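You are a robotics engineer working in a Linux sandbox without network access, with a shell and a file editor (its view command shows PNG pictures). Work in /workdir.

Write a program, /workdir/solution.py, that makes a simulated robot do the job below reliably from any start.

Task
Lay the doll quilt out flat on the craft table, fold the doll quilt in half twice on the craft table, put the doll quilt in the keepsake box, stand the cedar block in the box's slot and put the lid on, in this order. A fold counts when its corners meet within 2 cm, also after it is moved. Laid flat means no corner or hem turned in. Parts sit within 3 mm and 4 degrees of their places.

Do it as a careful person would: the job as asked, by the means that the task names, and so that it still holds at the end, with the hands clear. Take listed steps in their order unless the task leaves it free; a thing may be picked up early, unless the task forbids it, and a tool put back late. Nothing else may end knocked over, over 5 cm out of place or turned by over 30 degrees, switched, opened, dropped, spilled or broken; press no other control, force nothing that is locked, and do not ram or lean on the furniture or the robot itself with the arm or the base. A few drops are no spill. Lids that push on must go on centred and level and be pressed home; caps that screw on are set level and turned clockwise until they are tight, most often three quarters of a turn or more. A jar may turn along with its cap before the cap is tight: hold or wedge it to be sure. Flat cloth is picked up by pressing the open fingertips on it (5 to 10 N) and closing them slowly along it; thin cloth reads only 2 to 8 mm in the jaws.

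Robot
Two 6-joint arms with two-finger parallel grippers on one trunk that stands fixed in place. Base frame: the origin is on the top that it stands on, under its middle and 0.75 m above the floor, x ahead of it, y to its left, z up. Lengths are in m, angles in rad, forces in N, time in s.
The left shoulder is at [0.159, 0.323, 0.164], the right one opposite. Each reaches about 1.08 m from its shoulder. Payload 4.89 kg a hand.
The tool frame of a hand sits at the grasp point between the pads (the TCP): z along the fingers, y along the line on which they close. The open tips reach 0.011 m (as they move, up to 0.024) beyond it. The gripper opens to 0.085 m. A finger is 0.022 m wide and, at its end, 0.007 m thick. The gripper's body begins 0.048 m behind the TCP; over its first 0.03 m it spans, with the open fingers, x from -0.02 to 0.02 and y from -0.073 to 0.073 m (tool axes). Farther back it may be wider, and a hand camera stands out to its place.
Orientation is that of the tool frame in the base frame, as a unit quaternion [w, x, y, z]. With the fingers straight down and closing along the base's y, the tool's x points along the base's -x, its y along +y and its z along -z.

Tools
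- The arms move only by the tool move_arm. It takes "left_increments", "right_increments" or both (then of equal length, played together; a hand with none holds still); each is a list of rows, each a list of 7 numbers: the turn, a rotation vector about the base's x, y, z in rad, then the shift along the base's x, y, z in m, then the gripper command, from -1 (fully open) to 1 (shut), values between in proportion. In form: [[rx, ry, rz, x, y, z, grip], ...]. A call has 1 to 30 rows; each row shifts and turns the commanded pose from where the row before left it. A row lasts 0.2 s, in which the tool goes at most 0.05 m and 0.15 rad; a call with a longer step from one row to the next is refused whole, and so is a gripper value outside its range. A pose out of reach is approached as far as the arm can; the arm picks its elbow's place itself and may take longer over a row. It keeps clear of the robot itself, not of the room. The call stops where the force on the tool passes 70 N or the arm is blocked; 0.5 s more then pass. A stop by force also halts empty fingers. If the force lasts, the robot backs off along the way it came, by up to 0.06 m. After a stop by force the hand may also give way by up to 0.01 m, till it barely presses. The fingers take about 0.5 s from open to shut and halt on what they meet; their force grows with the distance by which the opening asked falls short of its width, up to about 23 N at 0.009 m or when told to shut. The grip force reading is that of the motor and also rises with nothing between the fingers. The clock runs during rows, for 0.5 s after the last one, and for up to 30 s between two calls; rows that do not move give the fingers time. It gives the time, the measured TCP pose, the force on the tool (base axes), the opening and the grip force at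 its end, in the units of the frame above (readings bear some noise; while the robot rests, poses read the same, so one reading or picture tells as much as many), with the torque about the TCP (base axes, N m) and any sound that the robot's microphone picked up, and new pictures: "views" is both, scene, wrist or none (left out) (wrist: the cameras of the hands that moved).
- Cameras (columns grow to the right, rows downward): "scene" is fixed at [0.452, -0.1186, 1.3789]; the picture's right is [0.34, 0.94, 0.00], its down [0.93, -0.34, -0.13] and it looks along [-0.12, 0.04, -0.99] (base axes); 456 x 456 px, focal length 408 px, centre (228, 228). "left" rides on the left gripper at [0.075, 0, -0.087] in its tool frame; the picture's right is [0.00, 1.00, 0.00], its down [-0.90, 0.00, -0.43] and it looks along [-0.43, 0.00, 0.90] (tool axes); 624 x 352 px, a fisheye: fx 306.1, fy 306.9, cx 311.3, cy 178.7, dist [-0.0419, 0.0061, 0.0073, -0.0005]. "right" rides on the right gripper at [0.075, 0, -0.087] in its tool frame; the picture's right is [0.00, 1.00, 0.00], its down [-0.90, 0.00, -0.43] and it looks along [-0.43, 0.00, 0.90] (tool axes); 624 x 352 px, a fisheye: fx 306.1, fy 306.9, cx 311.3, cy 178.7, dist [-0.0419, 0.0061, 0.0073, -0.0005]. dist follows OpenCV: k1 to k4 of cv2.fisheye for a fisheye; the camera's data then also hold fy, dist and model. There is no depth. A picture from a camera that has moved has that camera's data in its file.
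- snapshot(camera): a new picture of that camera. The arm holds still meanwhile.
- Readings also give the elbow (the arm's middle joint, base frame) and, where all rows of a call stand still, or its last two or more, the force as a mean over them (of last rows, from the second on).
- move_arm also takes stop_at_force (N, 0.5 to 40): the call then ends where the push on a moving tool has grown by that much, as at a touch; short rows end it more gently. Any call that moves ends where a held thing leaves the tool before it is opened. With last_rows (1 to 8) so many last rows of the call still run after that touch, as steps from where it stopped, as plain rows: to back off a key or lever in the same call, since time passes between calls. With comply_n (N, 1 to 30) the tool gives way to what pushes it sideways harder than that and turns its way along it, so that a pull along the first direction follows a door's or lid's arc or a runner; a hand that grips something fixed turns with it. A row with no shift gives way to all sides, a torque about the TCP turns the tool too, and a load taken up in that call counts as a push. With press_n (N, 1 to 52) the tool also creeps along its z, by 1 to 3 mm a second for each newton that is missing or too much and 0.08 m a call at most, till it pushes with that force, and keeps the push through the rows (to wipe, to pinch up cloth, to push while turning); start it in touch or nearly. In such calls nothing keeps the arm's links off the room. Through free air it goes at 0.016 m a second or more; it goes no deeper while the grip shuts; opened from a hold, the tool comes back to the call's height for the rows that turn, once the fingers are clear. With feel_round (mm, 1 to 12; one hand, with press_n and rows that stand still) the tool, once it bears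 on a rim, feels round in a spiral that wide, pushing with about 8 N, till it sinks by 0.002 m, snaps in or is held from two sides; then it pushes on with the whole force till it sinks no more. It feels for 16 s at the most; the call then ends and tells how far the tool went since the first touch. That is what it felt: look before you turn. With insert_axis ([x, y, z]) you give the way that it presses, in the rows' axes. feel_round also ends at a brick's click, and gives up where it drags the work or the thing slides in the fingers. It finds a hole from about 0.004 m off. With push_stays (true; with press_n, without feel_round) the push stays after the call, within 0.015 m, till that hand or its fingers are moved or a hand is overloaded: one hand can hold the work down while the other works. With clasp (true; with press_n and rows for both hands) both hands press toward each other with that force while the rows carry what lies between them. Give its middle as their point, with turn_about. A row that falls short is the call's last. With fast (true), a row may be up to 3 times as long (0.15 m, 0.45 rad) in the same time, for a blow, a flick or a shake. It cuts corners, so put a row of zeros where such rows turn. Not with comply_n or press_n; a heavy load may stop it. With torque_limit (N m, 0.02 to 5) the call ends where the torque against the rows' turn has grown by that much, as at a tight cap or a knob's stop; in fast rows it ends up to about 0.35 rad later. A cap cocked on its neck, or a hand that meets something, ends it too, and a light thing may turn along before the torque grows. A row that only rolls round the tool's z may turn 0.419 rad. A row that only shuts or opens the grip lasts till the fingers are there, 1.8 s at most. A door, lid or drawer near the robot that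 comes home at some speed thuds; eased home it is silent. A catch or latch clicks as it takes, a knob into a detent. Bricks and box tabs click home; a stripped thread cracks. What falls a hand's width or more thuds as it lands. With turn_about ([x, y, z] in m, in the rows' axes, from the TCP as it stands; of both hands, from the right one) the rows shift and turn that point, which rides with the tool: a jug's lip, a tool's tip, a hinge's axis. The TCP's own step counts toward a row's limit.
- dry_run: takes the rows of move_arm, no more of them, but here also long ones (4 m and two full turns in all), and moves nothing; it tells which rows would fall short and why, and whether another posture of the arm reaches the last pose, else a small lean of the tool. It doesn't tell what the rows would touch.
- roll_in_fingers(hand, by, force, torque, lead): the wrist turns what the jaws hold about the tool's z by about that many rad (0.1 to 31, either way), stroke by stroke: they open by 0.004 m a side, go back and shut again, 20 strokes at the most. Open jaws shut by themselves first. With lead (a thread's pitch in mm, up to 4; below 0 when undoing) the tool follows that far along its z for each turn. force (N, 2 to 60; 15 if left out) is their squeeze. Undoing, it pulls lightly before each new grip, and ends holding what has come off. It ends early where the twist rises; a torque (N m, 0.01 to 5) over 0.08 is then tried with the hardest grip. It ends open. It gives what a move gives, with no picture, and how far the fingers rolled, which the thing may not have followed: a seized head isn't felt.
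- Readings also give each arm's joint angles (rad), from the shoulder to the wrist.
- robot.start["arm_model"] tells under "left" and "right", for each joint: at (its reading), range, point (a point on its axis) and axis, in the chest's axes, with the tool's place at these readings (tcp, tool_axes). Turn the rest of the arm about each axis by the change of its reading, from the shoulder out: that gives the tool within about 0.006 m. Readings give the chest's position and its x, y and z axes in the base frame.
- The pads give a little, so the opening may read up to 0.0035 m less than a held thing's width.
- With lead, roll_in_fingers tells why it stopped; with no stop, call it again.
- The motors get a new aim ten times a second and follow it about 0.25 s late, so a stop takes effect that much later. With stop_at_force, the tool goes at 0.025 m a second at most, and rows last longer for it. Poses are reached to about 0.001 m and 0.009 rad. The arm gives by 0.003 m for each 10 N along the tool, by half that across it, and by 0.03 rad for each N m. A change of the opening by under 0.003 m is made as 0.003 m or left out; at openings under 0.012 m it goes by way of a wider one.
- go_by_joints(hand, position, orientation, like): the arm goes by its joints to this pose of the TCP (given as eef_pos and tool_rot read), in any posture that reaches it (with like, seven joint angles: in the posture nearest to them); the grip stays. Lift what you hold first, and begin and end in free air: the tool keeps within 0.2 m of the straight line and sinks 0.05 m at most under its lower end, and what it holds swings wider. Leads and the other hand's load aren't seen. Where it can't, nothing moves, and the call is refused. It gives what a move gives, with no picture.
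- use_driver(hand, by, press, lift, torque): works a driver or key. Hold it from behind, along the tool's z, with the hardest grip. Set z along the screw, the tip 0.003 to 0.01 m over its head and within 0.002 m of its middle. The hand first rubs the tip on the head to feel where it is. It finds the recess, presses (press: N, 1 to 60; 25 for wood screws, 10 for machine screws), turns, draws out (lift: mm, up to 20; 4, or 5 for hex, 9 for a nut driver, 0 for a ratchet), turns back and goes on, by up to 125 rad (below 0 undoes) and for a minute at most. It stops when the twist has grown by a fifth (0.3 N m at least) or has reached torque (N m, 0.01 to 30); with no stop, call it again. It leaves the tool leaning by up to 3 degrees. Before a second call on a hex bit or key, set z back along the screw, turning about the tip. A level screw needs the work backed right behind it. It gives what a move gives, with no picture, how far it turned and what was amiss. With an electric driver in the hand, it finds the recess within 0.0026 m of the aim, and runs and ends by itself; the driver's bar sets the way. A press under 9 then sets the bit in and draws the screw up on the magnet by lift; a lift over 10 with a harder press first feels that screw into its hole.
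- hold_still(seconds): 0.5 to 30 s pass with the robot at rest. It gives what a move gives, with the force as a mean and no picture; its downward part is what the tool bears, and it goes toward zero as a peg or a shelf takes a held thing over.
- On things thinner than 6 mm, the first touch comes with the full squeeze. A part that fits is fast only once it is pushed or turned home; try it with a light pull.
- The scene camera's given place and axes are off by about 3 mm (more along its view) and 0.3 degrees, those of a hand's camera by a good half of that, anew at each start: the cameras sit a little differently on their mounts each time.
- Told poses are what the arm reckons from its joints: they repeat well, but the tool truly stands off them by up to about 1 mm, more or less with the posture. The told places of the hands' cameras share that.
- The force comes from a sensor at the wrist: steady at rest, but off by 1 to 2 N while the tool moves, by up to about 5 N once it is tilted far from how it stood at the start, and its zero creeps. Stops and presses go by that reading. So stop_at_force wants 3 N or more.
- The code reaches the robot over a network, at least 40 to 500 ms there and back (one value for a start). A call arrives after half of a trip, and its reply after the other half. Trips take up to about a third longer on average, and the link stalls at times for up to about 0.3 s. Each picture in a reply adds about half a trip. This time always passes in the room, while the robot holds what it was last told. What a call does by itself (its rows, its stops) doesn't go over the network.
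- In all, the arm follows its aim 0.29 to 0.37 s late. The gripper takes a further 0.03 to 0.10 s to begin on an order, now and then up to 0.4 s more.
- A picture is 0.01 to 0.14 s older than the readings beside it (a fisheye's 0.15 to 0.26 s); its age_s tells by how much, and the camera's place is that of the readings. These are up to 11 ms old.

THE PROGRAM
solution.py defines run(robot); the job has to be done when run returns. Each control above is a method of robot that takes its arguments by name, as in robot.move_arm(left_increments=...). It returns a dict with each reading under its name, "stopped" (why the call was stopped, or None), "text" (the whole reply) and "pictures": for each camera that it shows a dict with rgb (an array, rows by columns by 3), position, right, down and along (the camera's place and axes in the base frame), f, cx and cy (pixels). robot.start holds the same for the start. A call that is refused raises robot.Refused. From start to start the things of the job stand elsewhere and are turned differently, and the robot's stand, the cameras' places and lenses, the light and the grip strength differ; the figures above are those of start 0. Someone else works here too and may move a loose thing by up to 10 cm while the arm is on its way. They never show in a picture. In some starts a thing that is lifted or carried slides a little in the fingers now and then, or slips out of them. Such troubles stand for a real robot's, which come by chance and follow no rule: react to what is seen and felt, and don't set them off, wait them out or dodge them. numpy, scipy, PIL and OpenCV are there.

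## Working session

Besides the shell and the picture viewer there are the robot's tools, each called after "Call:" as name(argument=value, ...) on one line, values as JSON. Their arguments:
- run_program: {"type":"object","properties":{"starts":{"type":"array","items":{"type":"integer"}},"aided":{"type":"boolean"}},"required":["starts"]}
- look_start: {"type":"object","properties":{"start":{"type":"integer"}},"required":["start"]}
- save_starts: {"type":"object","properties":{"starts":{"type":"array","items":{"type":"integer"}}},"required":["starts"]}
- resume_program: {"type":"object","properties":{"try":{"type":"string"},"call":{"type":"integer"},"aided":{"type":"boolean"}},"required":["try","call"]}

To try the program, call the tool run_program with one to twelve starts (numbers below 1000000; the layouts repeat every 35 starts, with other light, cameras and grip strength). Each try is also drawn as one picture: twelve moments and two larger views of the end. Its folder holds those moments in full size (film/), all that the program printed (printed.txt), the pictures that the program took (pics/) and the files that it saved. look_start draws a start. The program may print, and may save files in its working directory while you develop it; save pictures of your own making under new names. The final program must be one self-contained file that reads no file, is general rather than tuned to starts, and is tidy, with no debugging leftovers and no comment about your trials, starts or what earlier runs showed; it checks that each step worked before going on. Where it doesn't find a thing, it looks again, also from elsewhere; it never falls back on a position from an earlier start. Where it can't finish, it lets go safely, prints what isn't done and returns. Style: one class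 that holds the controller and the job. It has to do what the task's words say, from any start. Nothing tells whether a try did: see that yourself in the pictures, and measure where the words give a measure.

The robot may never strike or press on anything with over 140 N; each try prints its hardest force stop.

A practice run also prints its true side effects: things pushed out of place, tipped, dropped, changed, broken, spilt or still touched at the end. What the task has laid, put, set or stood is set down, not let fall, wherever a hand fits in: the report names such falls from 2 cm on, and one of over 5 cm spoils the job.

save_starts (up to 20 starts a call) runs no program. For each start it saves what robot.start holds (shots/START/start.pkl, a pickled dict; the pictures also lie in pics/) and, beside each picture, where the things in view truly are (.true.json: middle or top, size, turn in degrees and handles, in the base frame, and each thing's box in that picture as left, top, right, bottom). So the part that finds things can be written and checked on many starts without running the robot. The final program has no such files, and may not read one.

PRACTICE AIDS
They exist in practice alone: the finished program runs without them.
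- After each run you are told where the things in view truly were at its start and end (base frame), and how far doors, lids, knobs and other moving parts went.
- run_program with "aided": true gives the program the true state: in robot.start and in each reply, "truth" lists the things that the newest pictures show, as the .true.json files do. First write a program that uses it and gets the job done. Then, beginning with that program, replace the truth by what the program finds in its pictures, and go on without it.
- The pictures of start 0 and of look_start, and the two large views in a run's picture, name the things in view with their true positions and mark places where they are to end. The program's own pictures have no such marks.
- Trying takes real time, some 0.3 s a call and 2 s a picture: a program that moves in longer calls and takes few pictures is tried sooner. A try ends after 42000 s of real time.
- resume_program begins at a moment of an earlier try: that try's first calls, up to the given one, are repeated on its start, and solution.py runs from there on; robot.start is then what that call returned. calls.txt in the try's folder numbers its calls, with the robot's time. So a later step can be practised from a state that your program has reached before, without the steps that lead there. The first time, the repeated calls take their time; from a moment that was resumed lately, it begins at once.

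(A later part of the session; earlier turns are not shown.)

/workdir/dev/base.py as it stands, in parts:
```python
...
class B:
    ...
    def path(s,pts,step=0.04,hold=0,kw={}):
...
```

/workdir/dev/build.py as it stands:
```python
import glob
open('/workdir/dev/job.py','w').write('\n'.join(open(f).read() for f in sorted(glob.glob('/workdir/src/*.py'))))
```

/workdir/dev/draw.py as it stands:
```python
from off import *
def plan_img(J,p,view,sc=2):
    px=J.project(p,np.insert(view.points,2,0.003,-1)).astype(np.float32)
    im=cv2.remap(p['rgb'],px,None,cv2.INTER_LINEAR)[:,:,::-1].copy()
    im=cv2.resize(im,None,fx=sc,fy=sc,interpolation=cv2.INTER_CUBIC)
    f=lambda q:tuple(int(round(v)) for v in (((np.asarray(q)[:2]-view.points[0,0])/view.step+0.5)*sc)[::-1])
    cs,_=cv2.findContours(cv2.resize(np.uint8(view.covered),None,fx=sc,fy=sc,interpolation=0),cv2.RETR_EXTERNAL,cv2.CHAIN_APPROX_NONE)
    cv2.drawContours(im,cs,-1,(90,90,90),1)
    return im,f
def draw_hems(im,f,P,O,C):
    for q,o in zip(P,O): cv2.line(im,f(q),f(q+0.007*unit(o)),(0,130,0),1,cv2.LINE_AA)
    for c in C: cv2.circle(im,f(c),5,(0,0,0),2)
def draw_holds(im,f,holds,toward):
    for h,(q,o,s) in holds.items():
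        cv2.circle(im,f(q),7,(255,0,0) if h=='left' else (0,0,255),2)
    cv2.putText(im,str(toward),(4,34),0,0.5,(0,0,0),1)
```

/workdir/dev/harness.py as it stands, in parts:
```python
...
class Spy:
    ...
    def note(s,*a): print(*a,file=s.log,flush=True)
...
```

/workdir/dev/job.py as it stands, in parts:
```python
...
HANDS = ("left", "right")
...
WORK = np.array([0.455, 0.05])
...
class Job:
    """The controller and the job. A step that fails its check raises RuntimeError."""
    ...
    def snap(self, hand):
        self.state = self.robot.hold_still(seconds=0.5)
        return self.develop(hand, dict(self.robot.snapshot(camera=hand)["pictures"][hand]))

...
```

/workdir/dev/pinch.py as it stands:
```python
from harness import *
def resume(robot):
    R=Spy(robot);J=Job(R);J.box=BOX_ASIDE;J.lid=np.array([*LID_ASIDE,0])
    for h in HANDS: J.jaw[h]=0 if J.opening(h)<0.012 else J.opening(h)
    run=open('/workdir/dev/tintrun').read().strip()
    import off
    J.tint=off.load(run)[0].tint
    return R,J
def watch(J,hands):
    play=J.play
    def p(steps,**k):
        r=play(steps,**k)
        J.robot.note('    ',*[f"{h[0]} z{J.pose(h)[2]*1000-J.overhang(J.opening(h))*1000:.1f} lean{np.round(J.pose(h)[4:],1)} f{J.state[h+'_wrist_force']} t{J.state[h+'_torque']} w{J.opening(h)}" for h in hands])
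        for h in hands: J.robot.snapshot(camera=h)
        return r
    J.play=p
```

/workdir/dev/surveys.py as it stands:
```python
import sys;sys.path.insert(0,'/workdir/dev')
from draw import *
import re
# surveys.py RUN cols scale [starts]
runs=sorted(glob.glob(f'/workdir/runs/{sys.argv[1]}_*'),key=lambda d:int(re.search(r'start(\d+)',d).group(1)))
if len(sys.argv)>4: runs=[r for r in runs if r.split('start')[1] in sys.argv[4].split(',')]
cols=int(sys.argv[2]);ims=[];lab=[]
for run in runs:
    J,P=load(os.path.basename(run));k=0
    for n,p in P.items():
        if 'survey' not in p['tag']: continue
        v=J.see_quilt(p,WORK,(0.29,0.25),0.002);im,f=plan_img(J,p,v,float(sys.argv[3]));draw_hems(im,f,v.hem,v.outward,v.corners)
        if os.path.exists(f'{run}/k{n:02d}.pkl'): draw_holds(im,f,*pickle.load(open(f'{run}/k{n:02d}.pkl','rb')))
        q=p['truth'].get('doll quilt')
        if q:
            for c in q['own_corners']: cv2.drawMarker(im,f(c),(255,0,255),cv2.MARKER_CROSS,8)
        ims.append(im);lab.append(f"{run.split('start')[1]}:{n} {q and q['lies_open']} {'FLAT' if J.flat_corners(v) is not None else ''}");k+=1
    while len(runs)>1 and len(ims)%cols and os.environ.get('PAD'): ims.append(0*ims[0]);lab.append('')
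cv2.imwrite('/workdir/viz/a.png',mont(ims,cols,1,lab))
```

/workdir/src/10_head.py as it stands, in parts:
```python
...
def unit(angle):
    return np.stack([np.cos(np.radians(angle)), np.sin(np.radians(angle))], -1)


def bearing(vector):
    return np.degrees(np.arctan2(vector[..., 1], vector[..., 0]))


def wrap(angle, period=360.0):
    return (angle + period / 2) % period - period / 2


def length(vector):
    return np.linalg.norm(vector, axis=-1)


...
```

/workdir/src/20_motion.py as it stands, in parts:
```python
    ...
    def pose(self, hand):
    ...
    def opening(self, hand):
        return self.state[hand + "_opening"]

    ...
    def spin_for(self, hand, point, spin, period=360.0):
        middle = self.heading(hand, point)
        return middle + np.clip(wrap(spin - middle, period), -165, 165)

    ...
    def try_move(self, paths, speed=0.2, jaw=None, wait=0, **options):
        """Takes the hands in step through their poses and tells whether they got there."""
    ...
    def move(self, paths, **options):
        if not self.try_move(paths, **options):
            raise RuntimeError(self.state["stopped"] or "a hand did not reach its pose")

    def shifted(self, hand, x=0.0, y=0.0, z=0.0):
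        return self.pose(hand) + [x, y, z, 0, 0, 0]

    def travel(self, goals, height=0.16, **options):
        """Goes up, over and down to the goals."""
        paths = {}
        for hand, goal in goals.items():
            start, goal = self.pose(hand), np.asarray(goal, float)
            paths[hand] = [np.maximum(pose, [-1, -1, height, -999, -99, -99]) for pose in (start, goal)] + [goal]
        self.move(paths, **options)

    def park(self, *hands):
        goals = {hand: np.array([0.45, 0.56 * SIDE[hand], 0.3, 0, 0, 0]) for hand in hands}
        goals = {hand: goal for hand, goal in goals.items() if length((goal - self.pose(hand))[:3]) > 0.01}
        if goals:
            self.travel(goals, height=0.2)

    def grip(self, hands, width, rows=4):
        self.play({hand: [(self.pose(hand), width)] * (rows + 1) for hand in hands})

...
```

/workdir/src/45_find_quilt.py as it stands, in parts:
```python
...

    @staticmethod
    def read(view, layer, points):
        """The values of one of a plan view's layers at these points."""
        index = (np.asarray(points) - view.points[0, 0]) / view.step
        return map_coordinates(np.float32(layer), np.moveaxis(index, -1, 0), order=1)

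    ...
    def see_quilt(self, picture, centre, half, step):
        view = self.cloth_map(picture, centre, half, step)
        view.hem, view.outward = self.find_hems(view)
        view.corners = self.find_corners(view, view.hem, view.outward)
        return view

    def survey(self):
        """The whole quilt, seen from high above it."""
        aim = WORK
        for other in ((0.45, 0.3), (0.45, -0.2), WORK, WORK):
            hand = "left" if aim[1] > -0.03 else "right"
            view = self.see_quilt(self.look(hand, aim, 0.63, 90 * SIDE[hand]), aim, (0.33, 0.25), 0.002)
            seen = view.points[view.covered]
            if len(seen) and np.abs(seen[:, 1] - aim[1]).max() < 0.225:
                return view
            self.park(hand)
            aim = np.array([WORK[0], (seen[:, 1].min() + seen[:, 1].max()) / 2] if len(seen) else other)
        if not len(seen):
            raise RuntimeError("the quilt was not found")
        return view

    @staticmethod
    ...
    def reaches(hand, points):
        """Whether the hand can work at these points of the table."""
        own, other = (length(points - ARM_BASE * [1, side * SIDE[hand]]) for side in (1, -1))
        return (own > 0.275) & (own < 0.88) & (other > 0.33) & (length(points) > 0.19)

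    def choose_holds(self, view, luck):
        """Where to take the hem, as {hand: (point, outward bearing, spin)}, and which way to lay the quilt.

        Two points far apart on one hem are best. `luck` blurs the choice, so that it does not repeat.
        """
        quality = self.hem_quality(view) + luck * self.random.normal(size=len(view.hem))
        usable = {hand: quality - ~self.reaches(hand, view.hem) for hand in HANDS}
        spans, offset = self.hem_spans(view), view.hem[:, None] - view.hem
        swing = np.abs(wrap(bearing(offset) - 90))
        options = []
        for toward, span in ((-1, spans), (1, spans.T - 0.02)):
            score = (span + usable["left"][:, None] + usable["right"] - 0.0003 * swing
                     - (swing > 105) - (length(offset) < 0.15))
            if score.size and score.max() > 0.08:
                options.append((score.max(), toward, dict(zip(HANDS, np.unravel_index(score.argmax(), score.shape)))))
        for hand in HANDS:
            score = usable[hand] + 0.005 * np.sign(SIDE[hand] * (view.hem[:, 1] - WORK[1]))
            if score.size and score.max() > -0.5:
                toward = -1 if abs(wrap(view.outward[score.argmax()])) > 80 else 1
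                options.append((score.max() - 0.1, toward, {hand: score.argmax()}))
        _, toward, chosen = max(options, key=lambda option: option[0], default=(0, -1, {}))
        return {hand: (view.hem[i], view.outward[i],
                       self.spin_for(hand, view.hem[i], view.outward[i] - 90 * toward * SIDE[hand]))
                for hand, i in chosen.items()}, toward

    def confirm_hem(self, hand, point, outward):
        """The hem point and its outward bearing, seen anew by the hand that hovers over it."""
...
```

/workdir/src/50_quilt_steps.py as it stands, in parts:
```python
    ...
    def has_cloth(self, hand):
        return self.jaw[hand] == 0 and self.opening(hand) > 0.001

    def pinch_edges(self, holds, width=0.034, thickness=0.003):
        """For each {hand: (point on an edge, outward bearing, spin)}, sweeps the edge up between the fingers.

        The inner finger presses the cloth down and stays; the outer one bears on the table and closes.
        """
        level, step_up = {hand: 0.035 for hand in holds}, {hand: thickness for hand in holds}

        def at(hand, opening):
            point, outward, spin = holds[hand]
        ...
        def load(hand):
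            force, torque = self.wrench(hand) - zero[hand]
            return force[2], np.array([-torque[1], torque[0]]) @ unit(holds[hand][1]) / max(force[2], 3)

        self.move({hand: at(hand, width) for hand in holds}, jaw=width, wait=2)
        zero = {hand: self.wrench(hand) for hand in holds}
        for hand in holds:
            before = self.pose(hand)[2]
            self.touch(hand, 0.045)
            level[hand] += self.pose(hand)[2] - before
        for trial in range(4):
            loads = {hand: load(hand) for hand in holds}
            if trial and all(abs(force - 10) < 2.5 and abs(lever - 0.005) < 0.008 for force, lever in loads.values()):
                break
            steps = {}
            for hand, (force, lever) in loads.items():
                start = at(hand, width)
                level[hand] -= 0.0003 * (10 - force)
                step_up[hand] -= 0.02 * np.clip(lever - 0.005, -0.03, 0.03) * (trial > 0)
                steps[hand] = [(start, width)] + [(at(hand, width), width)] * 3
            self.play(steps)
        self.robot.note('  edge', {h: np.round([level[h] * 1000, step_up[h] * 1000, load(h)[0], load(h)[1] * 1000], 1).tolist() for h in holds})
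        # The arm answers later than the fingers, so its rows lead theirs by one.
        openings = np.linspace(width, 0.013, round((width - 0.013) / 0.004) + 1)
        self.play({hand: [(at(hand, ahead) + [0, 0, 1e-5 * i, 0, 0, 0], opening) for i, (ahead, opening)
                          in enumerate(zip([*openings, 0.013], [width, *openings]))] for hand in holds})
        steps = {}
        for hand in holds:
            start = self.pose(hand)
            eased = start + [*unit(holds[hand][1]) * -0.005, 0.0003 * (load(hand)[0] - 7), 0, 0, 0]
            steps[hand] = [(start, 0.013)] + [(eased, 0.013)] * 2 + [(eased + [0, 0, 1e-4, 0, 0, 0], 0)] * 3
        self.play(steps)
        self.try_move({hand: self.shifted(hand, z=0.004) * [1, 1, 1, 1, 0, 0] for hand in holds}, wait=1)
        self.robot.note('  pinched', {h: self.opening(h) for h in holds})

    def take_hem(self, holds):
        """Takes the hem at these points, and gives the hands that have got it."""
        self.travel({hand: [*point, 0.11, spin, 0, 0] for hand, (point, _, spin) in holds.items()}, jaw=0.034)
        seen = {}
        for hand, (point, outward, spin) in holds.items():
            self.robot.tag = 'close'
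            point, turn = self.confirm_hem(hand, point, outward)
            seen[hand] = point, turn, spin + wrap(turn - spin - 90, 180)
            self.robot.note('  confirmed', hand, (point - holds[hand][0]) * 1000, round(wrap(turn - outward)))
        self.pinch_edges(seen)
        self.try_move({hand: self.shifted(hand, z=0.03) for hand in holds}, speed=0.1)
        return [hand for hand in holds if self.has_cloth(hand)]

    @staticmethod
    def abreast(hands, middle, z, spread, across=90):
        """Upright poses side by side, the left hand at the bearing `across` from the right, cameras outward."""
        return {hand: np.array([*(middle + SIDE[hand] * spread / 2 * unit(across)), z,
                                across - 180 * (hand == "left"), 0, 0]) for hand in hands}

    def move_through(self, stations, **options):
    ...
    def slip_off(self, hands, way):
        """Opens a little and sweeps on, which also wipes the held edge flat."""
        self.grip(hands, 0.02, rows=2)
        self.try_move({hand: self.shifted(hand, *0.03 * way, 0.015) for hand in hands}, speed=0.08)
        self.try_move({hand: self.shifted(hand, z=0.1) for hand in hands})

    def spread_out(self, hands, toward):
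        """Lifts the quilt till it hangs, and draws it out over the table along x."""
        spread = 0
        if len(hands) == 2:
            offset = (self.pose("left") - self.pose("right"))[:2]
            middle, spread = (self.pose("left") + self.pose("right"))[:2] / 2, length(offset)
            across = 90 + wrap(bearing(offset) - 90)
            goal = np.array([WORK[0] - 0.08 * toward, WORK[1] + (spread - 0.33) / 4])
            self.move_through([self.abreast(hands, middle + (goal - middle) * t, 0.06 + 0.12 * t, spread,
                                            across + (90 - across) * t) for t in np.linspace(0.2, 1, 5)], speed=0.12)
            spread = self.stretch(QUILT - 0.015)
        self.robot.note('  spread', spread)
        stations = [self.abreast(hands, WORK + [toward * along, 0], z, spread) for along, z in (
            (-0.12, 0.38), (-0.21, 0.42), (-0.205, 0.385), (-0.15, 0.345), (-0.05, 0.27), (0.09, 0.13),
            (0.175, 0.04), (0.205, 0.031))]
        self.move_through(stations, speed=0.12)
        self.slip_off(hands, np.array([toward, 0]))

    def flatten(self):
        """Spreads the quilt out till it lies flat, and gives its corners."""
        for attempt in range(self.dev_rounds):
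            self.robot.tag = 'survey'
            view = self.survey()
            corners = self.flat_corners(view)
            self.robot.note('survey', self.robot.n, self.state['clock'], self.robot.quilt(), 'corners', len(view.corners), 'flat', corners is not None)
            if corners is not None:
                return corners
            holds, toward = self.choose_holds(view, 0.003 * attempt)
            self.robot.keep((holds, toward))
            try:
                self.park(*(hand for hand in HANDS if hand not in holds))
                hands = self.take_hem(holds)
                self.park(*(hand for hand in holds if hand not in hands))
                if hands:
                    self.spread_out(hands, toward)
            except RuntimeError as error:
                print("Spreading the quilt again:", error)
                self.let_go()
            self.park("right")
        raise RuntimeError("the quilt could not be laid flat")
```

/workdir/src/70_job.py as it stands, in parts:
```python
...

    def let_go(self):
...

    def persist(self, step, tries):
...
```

View /workdir/viz/a.png

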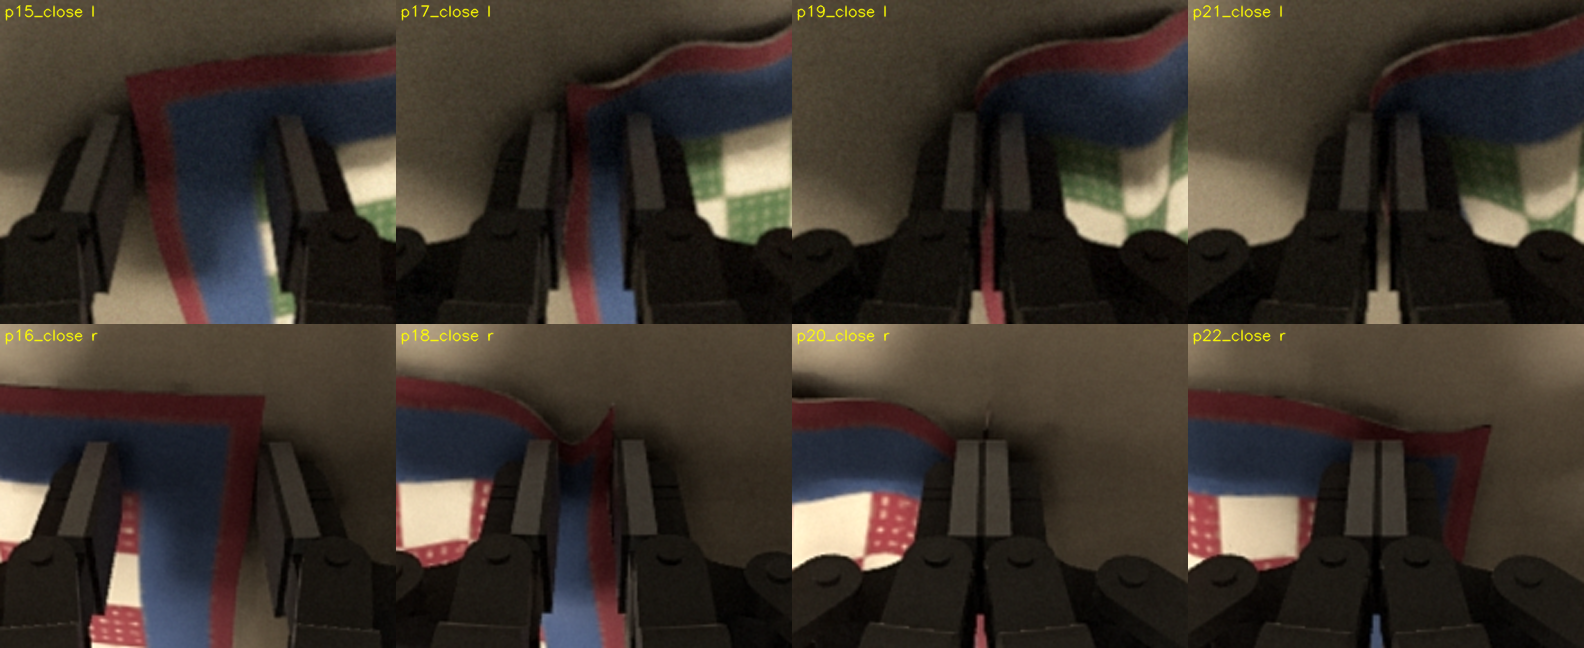

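```bash
cd /workdir && python - <<'E'
s=open('src/50_quilt_steps.py').read()
s=s.replace("return self.jaw[hand] == 0 and self.opening(hand) > 0.001","return self.jaw[hand] == 0 and 0.0017 < self.opening(hand) < 0.01")
s=s.replace("def pinch_edges(self, holds, width=0.034, thickness=0.003):","def pinch_edges(self, holds, width=0.034, thickness=0.003, end=7, bias=0.005):")
s=s.replace("lever - 0.005","lever - bias").replace("(load(hand)[0] - 7)","(load(hand)[0] - end)")
i=s.index('    def take_hem');j=s.index('    @staticmethod\n    def abreast')
s=s[:i]+'''    def take_hem(self, holds):
        """Takes the hem at these points, each hand trying again till it has a good hold."""
        for width in (0.034, 0.038, 0.034, 0.044):
            missing = {hand: hold for hand, hold in holds.items() if not self.has_cloth(hand)}
            if not missing:
                return
            if any(self.jaw[hand] == 0 for hand in missing):
                self.grip(missing, width, rows=2)
            self.travel({hand: [*point, 0.11, spin, 0, 0] for hand, (point, _, spin) in missing.items()},
                        height=0.11 if len(missing) < len(holds) else 0.16, jaw=width)
            for hand, (point, outward, spin) in missing.items():
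                self.robot.tag = 'close'
                point, outward = self.confirm_hem(hand, point, outward)
                missing[hand] = point, outward, self.spin_for(hand, point, spin + wrap(outward - spin - 90, 180))
            self.pinch_edges(missing, width)
        if not all(map(self.has_cloth, holds)):
            raise RuntimeError("the hem did not stay in the fingers")

'''+s[j:]
s=s.replace('''        spread = 0
        if len(hands) == 2:''','''        spread = 0.12
        self.move({hand: self.shifted(hand, z=0.03) for hand in hands}, speed=0.1)
        if len(hands) == 2:''')
s=s.replace('''                hands = self.take_hem(holds)
                self.park(*(hand for hand in holds if hand not in hands))
                if hands:
                    self.spread_out(hands, toward)
''','''                self.take_hem(holds)
                self.spread_out(list(holds), toward)
''')
open('src/50_quilt_steps.py','w').write(s)
s=open('src/45_find_quilt.py').read()
s=s.replace("(own > 0.275)","(own > 0.3)")
s=s.replace('''            if len(seen) and np.abs(seen[:, 1] - aim[1]).max() < 0.225:
                return view
            self.park(hand)
            aim = np.array([WORK[0], (seen[:, 1].min() + seen[:, 1].max()) / 2] if len(seen) else other)
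        if not len(seen):
            raise RuntimeError("the quilt was not found")
        return view
''','''            if len(seen):
                other = WORK[0], (seen[:, 1].min() + seen[:, 1].max()) / 2
                if np.abs(seen[:, 1] - aim[1]).max() < 0.22 or abs(other[1] - aim[1]) < 0.01:
                    return view
            self.park(hand)
            aim = np.array(other)
        raise RuntimeError("the quilt was not found")
''').replace("((0.45, 0.3), (0.45, -0.2), WORK, WORK)","((0.45, 0.3), (0.45, -0.2), WORK, WORK, WORK, WORK)")
open('src/45_find_quilt.py','w').write(s)
s=open('src/70_job.py').read()
s=s.replace('''        for hand in HANDS:
            if self.jaw''','''        laden = [hand for hand in HANDS if self.jaw[hand] == 0 and 0.0005 < self.opening(hand) < 0.012]
        if laden and self.pose(laden[0])[2] > 0.07:
            over = np.clip(WORK - np.mean([self.pose(hand)[:2] for hand in laden], 0), -0.1, 0.1)
            self.try_move({hand: self.shifted(hand, *over, 0.06 - self.pose(hand)[2]) for hand in laden}, speed=0.12)
        for hand in HANDS:
            if self.jaw''',1)
open('src/70_job.py','w').write(s)
E
python dev/build.py
cat >> dev/pinch.py <<'E'
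def bench(R,J,n,draw):
    rng=np.random.default_rng(int(abs(R.start['left_eef_pos'][0])*1e4)+len(R.start['text']))
    for k in range(n):
        R.snapshot(camera='scene') if k else None
        c=np.array(R.truth['doll quilt']['own_corners'])[:,:2];m=c.mean(0)
        i=max(range(4),key=lambda i:(c[i]+c[i-1])[0]);L,Rr=sorted([i,(i-1)%4],key=lambda k:-c[k][1])
        a=bearing(c[L]-c[Rr]);o=a-90;kw=draw(rng);d={h:rng.uniform(0.012,0.06) for h in HANDS}
        holds={'left':(c[L]-unit(a)*d['left'],o,a-180),'right':(c[Rr]+unit(a)*d['right'],o,a)}
        J.travel({h:[*p,0.11,s,0,0] for h,(p,_,s) in holds.items()},height=0.11,jaw=kw['width'])
        try:
            for h,(p,o,s) in holds.items():
                v=J.see_quilt(J.snap(h),p,0.06,0.001);off=length(v.hem-p)+(np.abs(wrap(v.outward-o))>30)
                if np.min(off,initial=1)>0.015: raise RuntimeError
                near=off<off.min()+0.008;o=bearing(unit(v.outward[near]).mean(0))
                holds[h]=(p+unit(o)*np.median((v.hem[near]-p)@unit(o)),o,s+wrap(o-s-90,180))
        except RuntimeError: R.note('bench nohem');break
        J.pinch_edges(holds,**kw);w0={h:J.opening(h) for h in HANDS}
        for h in HANDS: R.snapshot(camera=h)
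        for _ in range(2):
            if J.try_move({h:[*J.pose(h)[:2],0.06,*J.pose(h)[3:]] for h in HANDS},speed=0.1): break
        for h in HANDS: R.note('BENCH',dict(h=h,n=R.n,d=round(d[h],4),w0=w0[h],w1=J.opening(h),**kw))
        J.try_move({h:[*J.pose(h)[:2],0.031,*J.pose(h)[3:]] for h in HANDS},speed=0.1)
        J.slip_off(HANDS,unit(a-90))
E
cat > solution.py <<'E'
import sys;sys.path.insert(0,'/workdir/dev')
from pinch import *
@guarded
def run(robot):
    R=Spy(robot);J=Job(R);J.dev_rounds=6
    J.park(*HANDS);J.persist(J.make_room,3)
    J.flatten()
    R.tag='bench'
    bench(R,J,10,lambda g:dict(width=float(g.choice([0.028,0.034,0.04,0.048])),end=int(g.choice([2,7])),bias=float(g.choice([-0.003,0.008]))))
E
```

```text
(no output)
```

Call:
run_program(starts=[1,6,10,21,2,25,16,7], aided=true)

```text
start 1: the program ran to its end; ended at 536 s after 248 calls; force stops 0; side effects: none; picture: runs/074_start1/film.png
truly, at the start (base frame, m): doll quilt middle [0.391, 0.134, 0.024], its own corners [[0.407, 0.106, 0.001], [0.487, 0.204, 0.023], [0.358, 0.219, 0.001], [0.285, 0.031, 0.002]], 23% lying open; craft table top [0.29, 0.1, 0.0], turned 90.0 degrees; keepsake box top [0.494, -0.281, 0.006], turned 90.0 degrees; keepsake box middle [0.475, -0.281, 0.032], turned 90.0 degrees; cedar block middle [0.635, 0.458, 0.03], turned 162.0 degrees; keepsake box lid middle [0.374, 0.485, 0.022], turned 79.0 degrees; cedar block board middle [0.622, 0.445, 0.004], turned 83.0 degrees
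truly, at the end (base frame, m): doll quilt middle [0.505, 0.042, 0.003], its own corners [[0.688, -0.14, 0.001], [0.34, -0.113, 0.004], [0.388, 0.227, 0.001], [0.673, 0.224, 0.001]], 86% lying open; craft table top [0.29, 0.1, 0.0], turned 90.0 degrees; keepsake box top [0.52, -0.297, 0.006], turned 179.0 degrees; keepsake box middle [0.52, -0.316, 0.032], turned 179.0 degrees; cedar block middle [0.635, 0.458, 0.03], turned 162.0 degrees; keepsake box lid middle [0.374, 0.485, 0.022], turned 79.0 degrees; cedar block board middle [0.622, 0.445, 0.004], turned 83.0 degrees
Spreading the quilt again: the hem is not where it was seen
Spreading the quilt again: the hem is not where it was seen
EXC RuntimeError('the quilt could not be laid flat') ['run:34', 'run:7', 'flatten:753']

start 6: the program ran to its end; ended at 516 s after 239 calls; force stops 0; side effects: none; picture: runs/074_start6/film.png
truly, at the start (base frame, m): doll quilt middle [0.513, 0.026, 0.021], its own corners [[0.524, -0.013, 0.001], [0.612, 0.051, 0.006], [0.565, 0.143, 0.001], [0.413, -0.085, 0.013]], 30% lying open; craft table top [0.34, 0.05, 0.0], turned 90.0 degrees; keepsake box top [0.505, -0.27, 0.006], turned -7.0 degrees; keepsake box middle [0.507, -0.251, 0.032], turned -7.0 degrees; cedar block middle [0.693, 0.288, 0.027], turned 126.0 degrees; keepsake box lid middle [0.428, 0.441, 0.022], turned 105.0 degrees
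truly, at the end (base frame, m): doll quilt middle [0.427, 0.05, 0.001], its own corners [[0.581, -0.141, 0.017], [0.593, 0.192, 0.001], [0.264, 0.254, 0.009], [0.224, -0.113, 0.001]], 96% lying open; craft table top [0.34, 0.05, 0.0], turned 90.0 degrees; keepsake box top [0.52, -0.331, 0.006], turned -1.0 degrees; keepsake box middle [0.52, -0.312, 0.032], turned -1.0 degrees; cedar block middle [0.693, 0.288, 0.027], turned 126.0 degrees; keepsake box lid middle [0.331, 0.551, 0.022], turned 90.0 degrees; cedar block board middle [0.668, 0.349, 0.004], turned 94.0 degrees

start 10: the program ran to its end; ended at 566 s after 217 calls; force stops 0; side effects: none; picture: runs/074_start10/film.png
truly, at the start (base frame, m): doll quilt middle [0.353, 0.1, 0.023], its own corners [[0.377, 0.071, 0.001], [0.442, 0.181, 0.033], [0.361, 0.223, 0.001], [0.324, 0.015, 0.003]], 26% lying open; craft table top [0.29, 0.1, 0.0], turned 90.0 degrees; keepsake box top [0.469, -0.134, 0.006], turned 168.0 degrees; keepsake box middle [0.465, -0.153, 0.032], turned 168.0 degrees; cedar block middle [0.619, 0.358, 0.028], turned -51.0 degrees; keepsake box lid middle [0.372, 0.475, 0.022], turned -163.0 degrees; cedar block board middle [0.625, 0.421, 0.004], turned 95.0 degrees
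truly, at the end (base frame, m): doll quilt middle [0.507, 0.066, 0.001], its own corners [[0.694, 0.247, 0.0], [0.331, 0.253, 0.001], [0.322, -0.113, 0.001], [0.682, -0.111, 0.001]], 100% lying open; craft table top [0.29, 0.1, 0.0], turned 90.0 degrees; keepsake box top [0.522, -0.285, 0.006], turned 176.0 degrees; keepsake box middle [0.521, -0.304, 0.032], turned 176.0 degrees; cedar block middle [0.619, 0.358, 0.028], turned -51.0 degrees; keepsake box lid middle [0.372, 0.475, 0.022], turned -163.0 degrees; cedar block board middle [0.625, 0.421, 0.004], turned 95.0 degrees
Spreading the quilt again: the hem is not where it was seen
Spreading the quilt again: the hem is not where it was seen
EXC RuntimeError('the quilt could not be laid flat') ['run:34', 'run:7', 'flatten:753']

start 21: the program ran to its end; ended at 637 s after 301 calls; force stops 0; side effects: none; picture: runs/074_start21/film.png
truly, at the start (base frame, m): doll quilt middle [0.422, 0.058, 0.022], its own corners [[0.437, 0.019, 0.001], [0.509, 0.132, 0.001], [0.433, 0.197, 0.014], [0.334, -0.059, 0.002]], 27% lying open; craft table top [0.34, 0.05, 0.0], turned 90.0 degrees; keepsake box top [0.476, -0.249, 0.006], turned -84.0 degrees; keepsake box middle [0.495, -0.247, 0.032], turned -84.0 degrees; cedar block middle [0.697, 0.37, 0.03], turned 172.0 degrees; keepsake box lid middle [0.471, 0.289, 0.022], turned 6.0 degrees; cedar block board middle [0.669, 0.372, 0.004], turned 93.0 degrees
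truly, at the end (base frame, m): doll quilt middle [0.439, -0.075, 0.013], its own corners [[0.692, -0.131, 0.001], [0.402, -0.048, 0.001], [0.336, -0.022, 0.002], [0.338, -0.107, 0.026]], 33% lying open; craft table top [0.34, 0.05, 0.0], turned 90.0 degrees; keepsake box top [0.519, -0.326, 0.006], turned -3.0 degrees; keepsake box middle [0.52, -0.307, 0.032], turned -3.0 degrees; cedar block middle [0.697, 0.37, 0.03], turned 172.0 degrees; keepsake box lid middle [0.38, 0.455, 0.022], turned 3.0 degrees; cedar block board middle [0.669, 0.372, 0.004], turned 93.0 degrees
Trying again: stopped in row 15 (left hand): the held thing left the tool; the commanded pose is now the measured one
Spreading the quilt again: the hem is not where it was seen
Spreading the quilt again: the hem is not where it was seen
EXC RuntimeError('the quilt could not be laid flat') ['run:34', 'run:7', 'flatten:753']

start 2: the program ran to its end; ended at 528 s after 210 calls; force stops 0; side effects: none; picture: runs/074_start2/film.png
truly, at the start (base frame, m): doll quilt middle [0.447, 0.121, 0.021], its own corners [[0.457, 0.089, 0.001], [0.557, 0.158, 0.007], [0.499, 0.234, 0.001], [0.356, 0.017, 0.001]], 29% lying open; craft table top [0.29, 0.1, 0.0], turned 90.0 degrees; keepsake box top [0.486, -0.197, 0.006], turned 104.0 degrees; keepsake box middle [0.468, -0.201, 0.032], turned 104.0 degrees; cedar block middle [0.601, 0.369, 0.03], turned 90.0 degrees; keepsake box lid middle [0.387, 0.477, 0.022], turned 96.0 degrees; cedar block board middle [0.601, 0.369, 0.004], turned 90.0 degrees
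truly, at the end (base frame, m): doll quilt middle [0.501, 0.06, 0.001], its own corners [[0.675, -0.139, 0.008], [0.696, 0.22, -0.004], [0.329, 0.26, 0.001], [0.306, -0.11, 0.008]], 99% lying open; craft table top [0.29, 0.1, 0.0], turned 90.0 degrees; keepsake box top [0.52, -0.295, 0.006], turned 179.0 degrees; keepsake box middle [0.52, -0.314, 0.032], turned 179.0 degrees; cedar block middle [0.601, 0.369, 0.03], turned 90.0 degrees; keepsake box lid middle [0.387, 0.477, 0.022], turned 96.0 degrees; cedar block board middle [0.601, 0.369, 0.004], turned 90.0 degrees
EXC RuntimeError('the quilt could not be laid flat') ['run:34', 'run:7', 'flatten:753']

start 25: the program ran to its end; ended at 439 s after 191 calls; force stops 0; side effects: none; picture: runs/074_start25/film.png
truly, at the start (base frame, m): doll quilt middle [0.417, 0.044, 0.02], its own corners [[0.438, 0.013, 0.001], [0.511, 0.097, 0.007], [0.396, 0.168, 0.001], [0.307, -0.068, 0.002]], 28% lying open; craft table top [0.34, 0.05, 0.0], turned 90.0 degrees; keepsake box top [0.467, -0.24, 0.006], turned -86.0 degrees; keepsake box middle [0.486, -0.239, 0.032], turned -86.0 degrees; cedar block middle [0.605, 0.406, 0.009], turned 96.0 degrees; keepsake box lid middle [0.407, 0.426, 0.022], turned -162.0 degrees
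truly, at the end (base frame, m): doll quilt middle [0.532, 0.062, 0.004], its own corners [[0.423, 0.29, 0.001], [0.332, -0.051, 0.001], [0.668, -0.156, 0.001], [0.739, 0.193, 0.001]], 93% lying open; craft table top [0.34, 0.05, 0.0], turned 90.0 degrees; keepsake box top [0.519, -0.326, 0.006], turned -1.0 degrees; keepsake box middle [0.52, -0.307, 0.032], turned -1.0 degrees; cedar block middle [0.605, 0.406, 0.009], turned 96.0 degrees; keepsake box lid middle [0.332, 0.55, 0.022], turned 180.0 degrees; cedar block board middle [0.679, 0.351, 0.004], turned 98.0 degrees
Spreading the quilt again: the hem is not where it was seen
Spreading the quilt again: the hem is not where it was seen
EXC RuntimeError('the quilt could not be laid flat') ['run:34', 'run:7', 'flatten:753']

start 16: the program ran to its end; ended at 555 s after 250 calls; force stops 0; side effects: none; picture: runs/074_start16/film.png
truly, at the start (base frame, m): doll quilt middle [0.436, 0.098, 0.021], its own corners [[0.458, 0.078, 0.001], [0.523, 0.206, 0.018], [0.443, 0.186, 0.001], [0.346, -0.017, 0.001]], 27% lying open; craft table top [0.29, 0.1, 0.0], turned 90.0 degrees; keepsake box top [0.505, -0.235, 0.006], turned 10.0 degrees; keepsake box middle [0.501, -0.217, 0.032], turned 10.0 degrees; cedar block middle [0.633, 0.353, 0.03], turned 120.0 degrees; keepsake box lid middle [0.372, 0.477, 0.022], turned 105.0 degrees; cedar block board middle [0.608, 0.365, 0.004], turned 84.0 degrees
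truly, at the end (base frame, m): doll quilt middle [0.571, 0.0, -0.005], its own corners [[0.69, 0.18, -0.069], [0.41, 0.163, 0.016], [0.391, -0.165, 0.012], [0.727, -0.168, -0.042]], 74% lying open; craft table top [0.29, 0.1, 0.0], turned 90.0 degrees; keepsake box top [0.52, -0.336, 0.006], turned 1.0 degrees; keepsake box middle [0.52, -0.317, 0.032], turned 1.0 degrees; cedar block middle [0.633, 0.353, 0.03], turned 120.0 degrees; keepsake box lid middle [0.372, 0.477, 0.022], turned 105.0 degrees; cedar block board middle [0.608, 0.365, 0.004], turned 84.0 degrees
Spreading the quilt again: the hem is not where it was seen
Spreading the quilt again: the hem is not where it was seen
EXC RuntimeError('the quilt could not be laid flat') ['run:34', 'run:7', 'flatten:753']

start 7: the program ran to its end; ended at 695 s after 380 calls; force stops 0; side effects: none; picture: runs/074_start7/film.png
truly, at the start (base frame, m): doll quilt middle [0.455, 0.159, 0.021], its own corners [[0.479, 0.128, 0.001], [0.546, 0.246, 0.024], [0.453, 0.302, 0.001], [0.377, 0.055, 0.001]], 29% lying open; craft table top [0.29, 0.1, 0.0], turned 90.0 degrees; keepsake box top [0.454, -0.221, 0.006], turned -71.0 degrees; keepsake box middle [0.472, -0.215, 0.032], turned -71.0 degrees; cedar block middle [0.639, 0.422, 0.03], turned 22.0 degrees; keepsake box lid middle [0.378, 0.467, 0.022], turned 100.0 degrees
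truly, at the end (base frame, m): doll quilt middle [0.424, 0.071, 0.001], its own corners [[0.597, -0.117, 0.001], [0.608, 0.236, 0.006], [0.246, 0.263, 0.008], [0.233, -0.111, 0.001]], 99% lying open; craft table top [0.29, 0.1, 0.0], turned 90.0 degrees; keepsake box top [0.519, -0.327, 0.006], turned -3.0 degrees; keepsake box middle [0.52, -0.308, 0.032], turned -3.0 degrees; cedar block middle [0.639, 0.422, 0.03], turned 22.0 degrees; keepsake box lid middle [0.378, 0.467, 0.022], turned 100.0 degrees; cedar block board middle [0.623, 0.373, 0.004], turned 97.0 degrees
```

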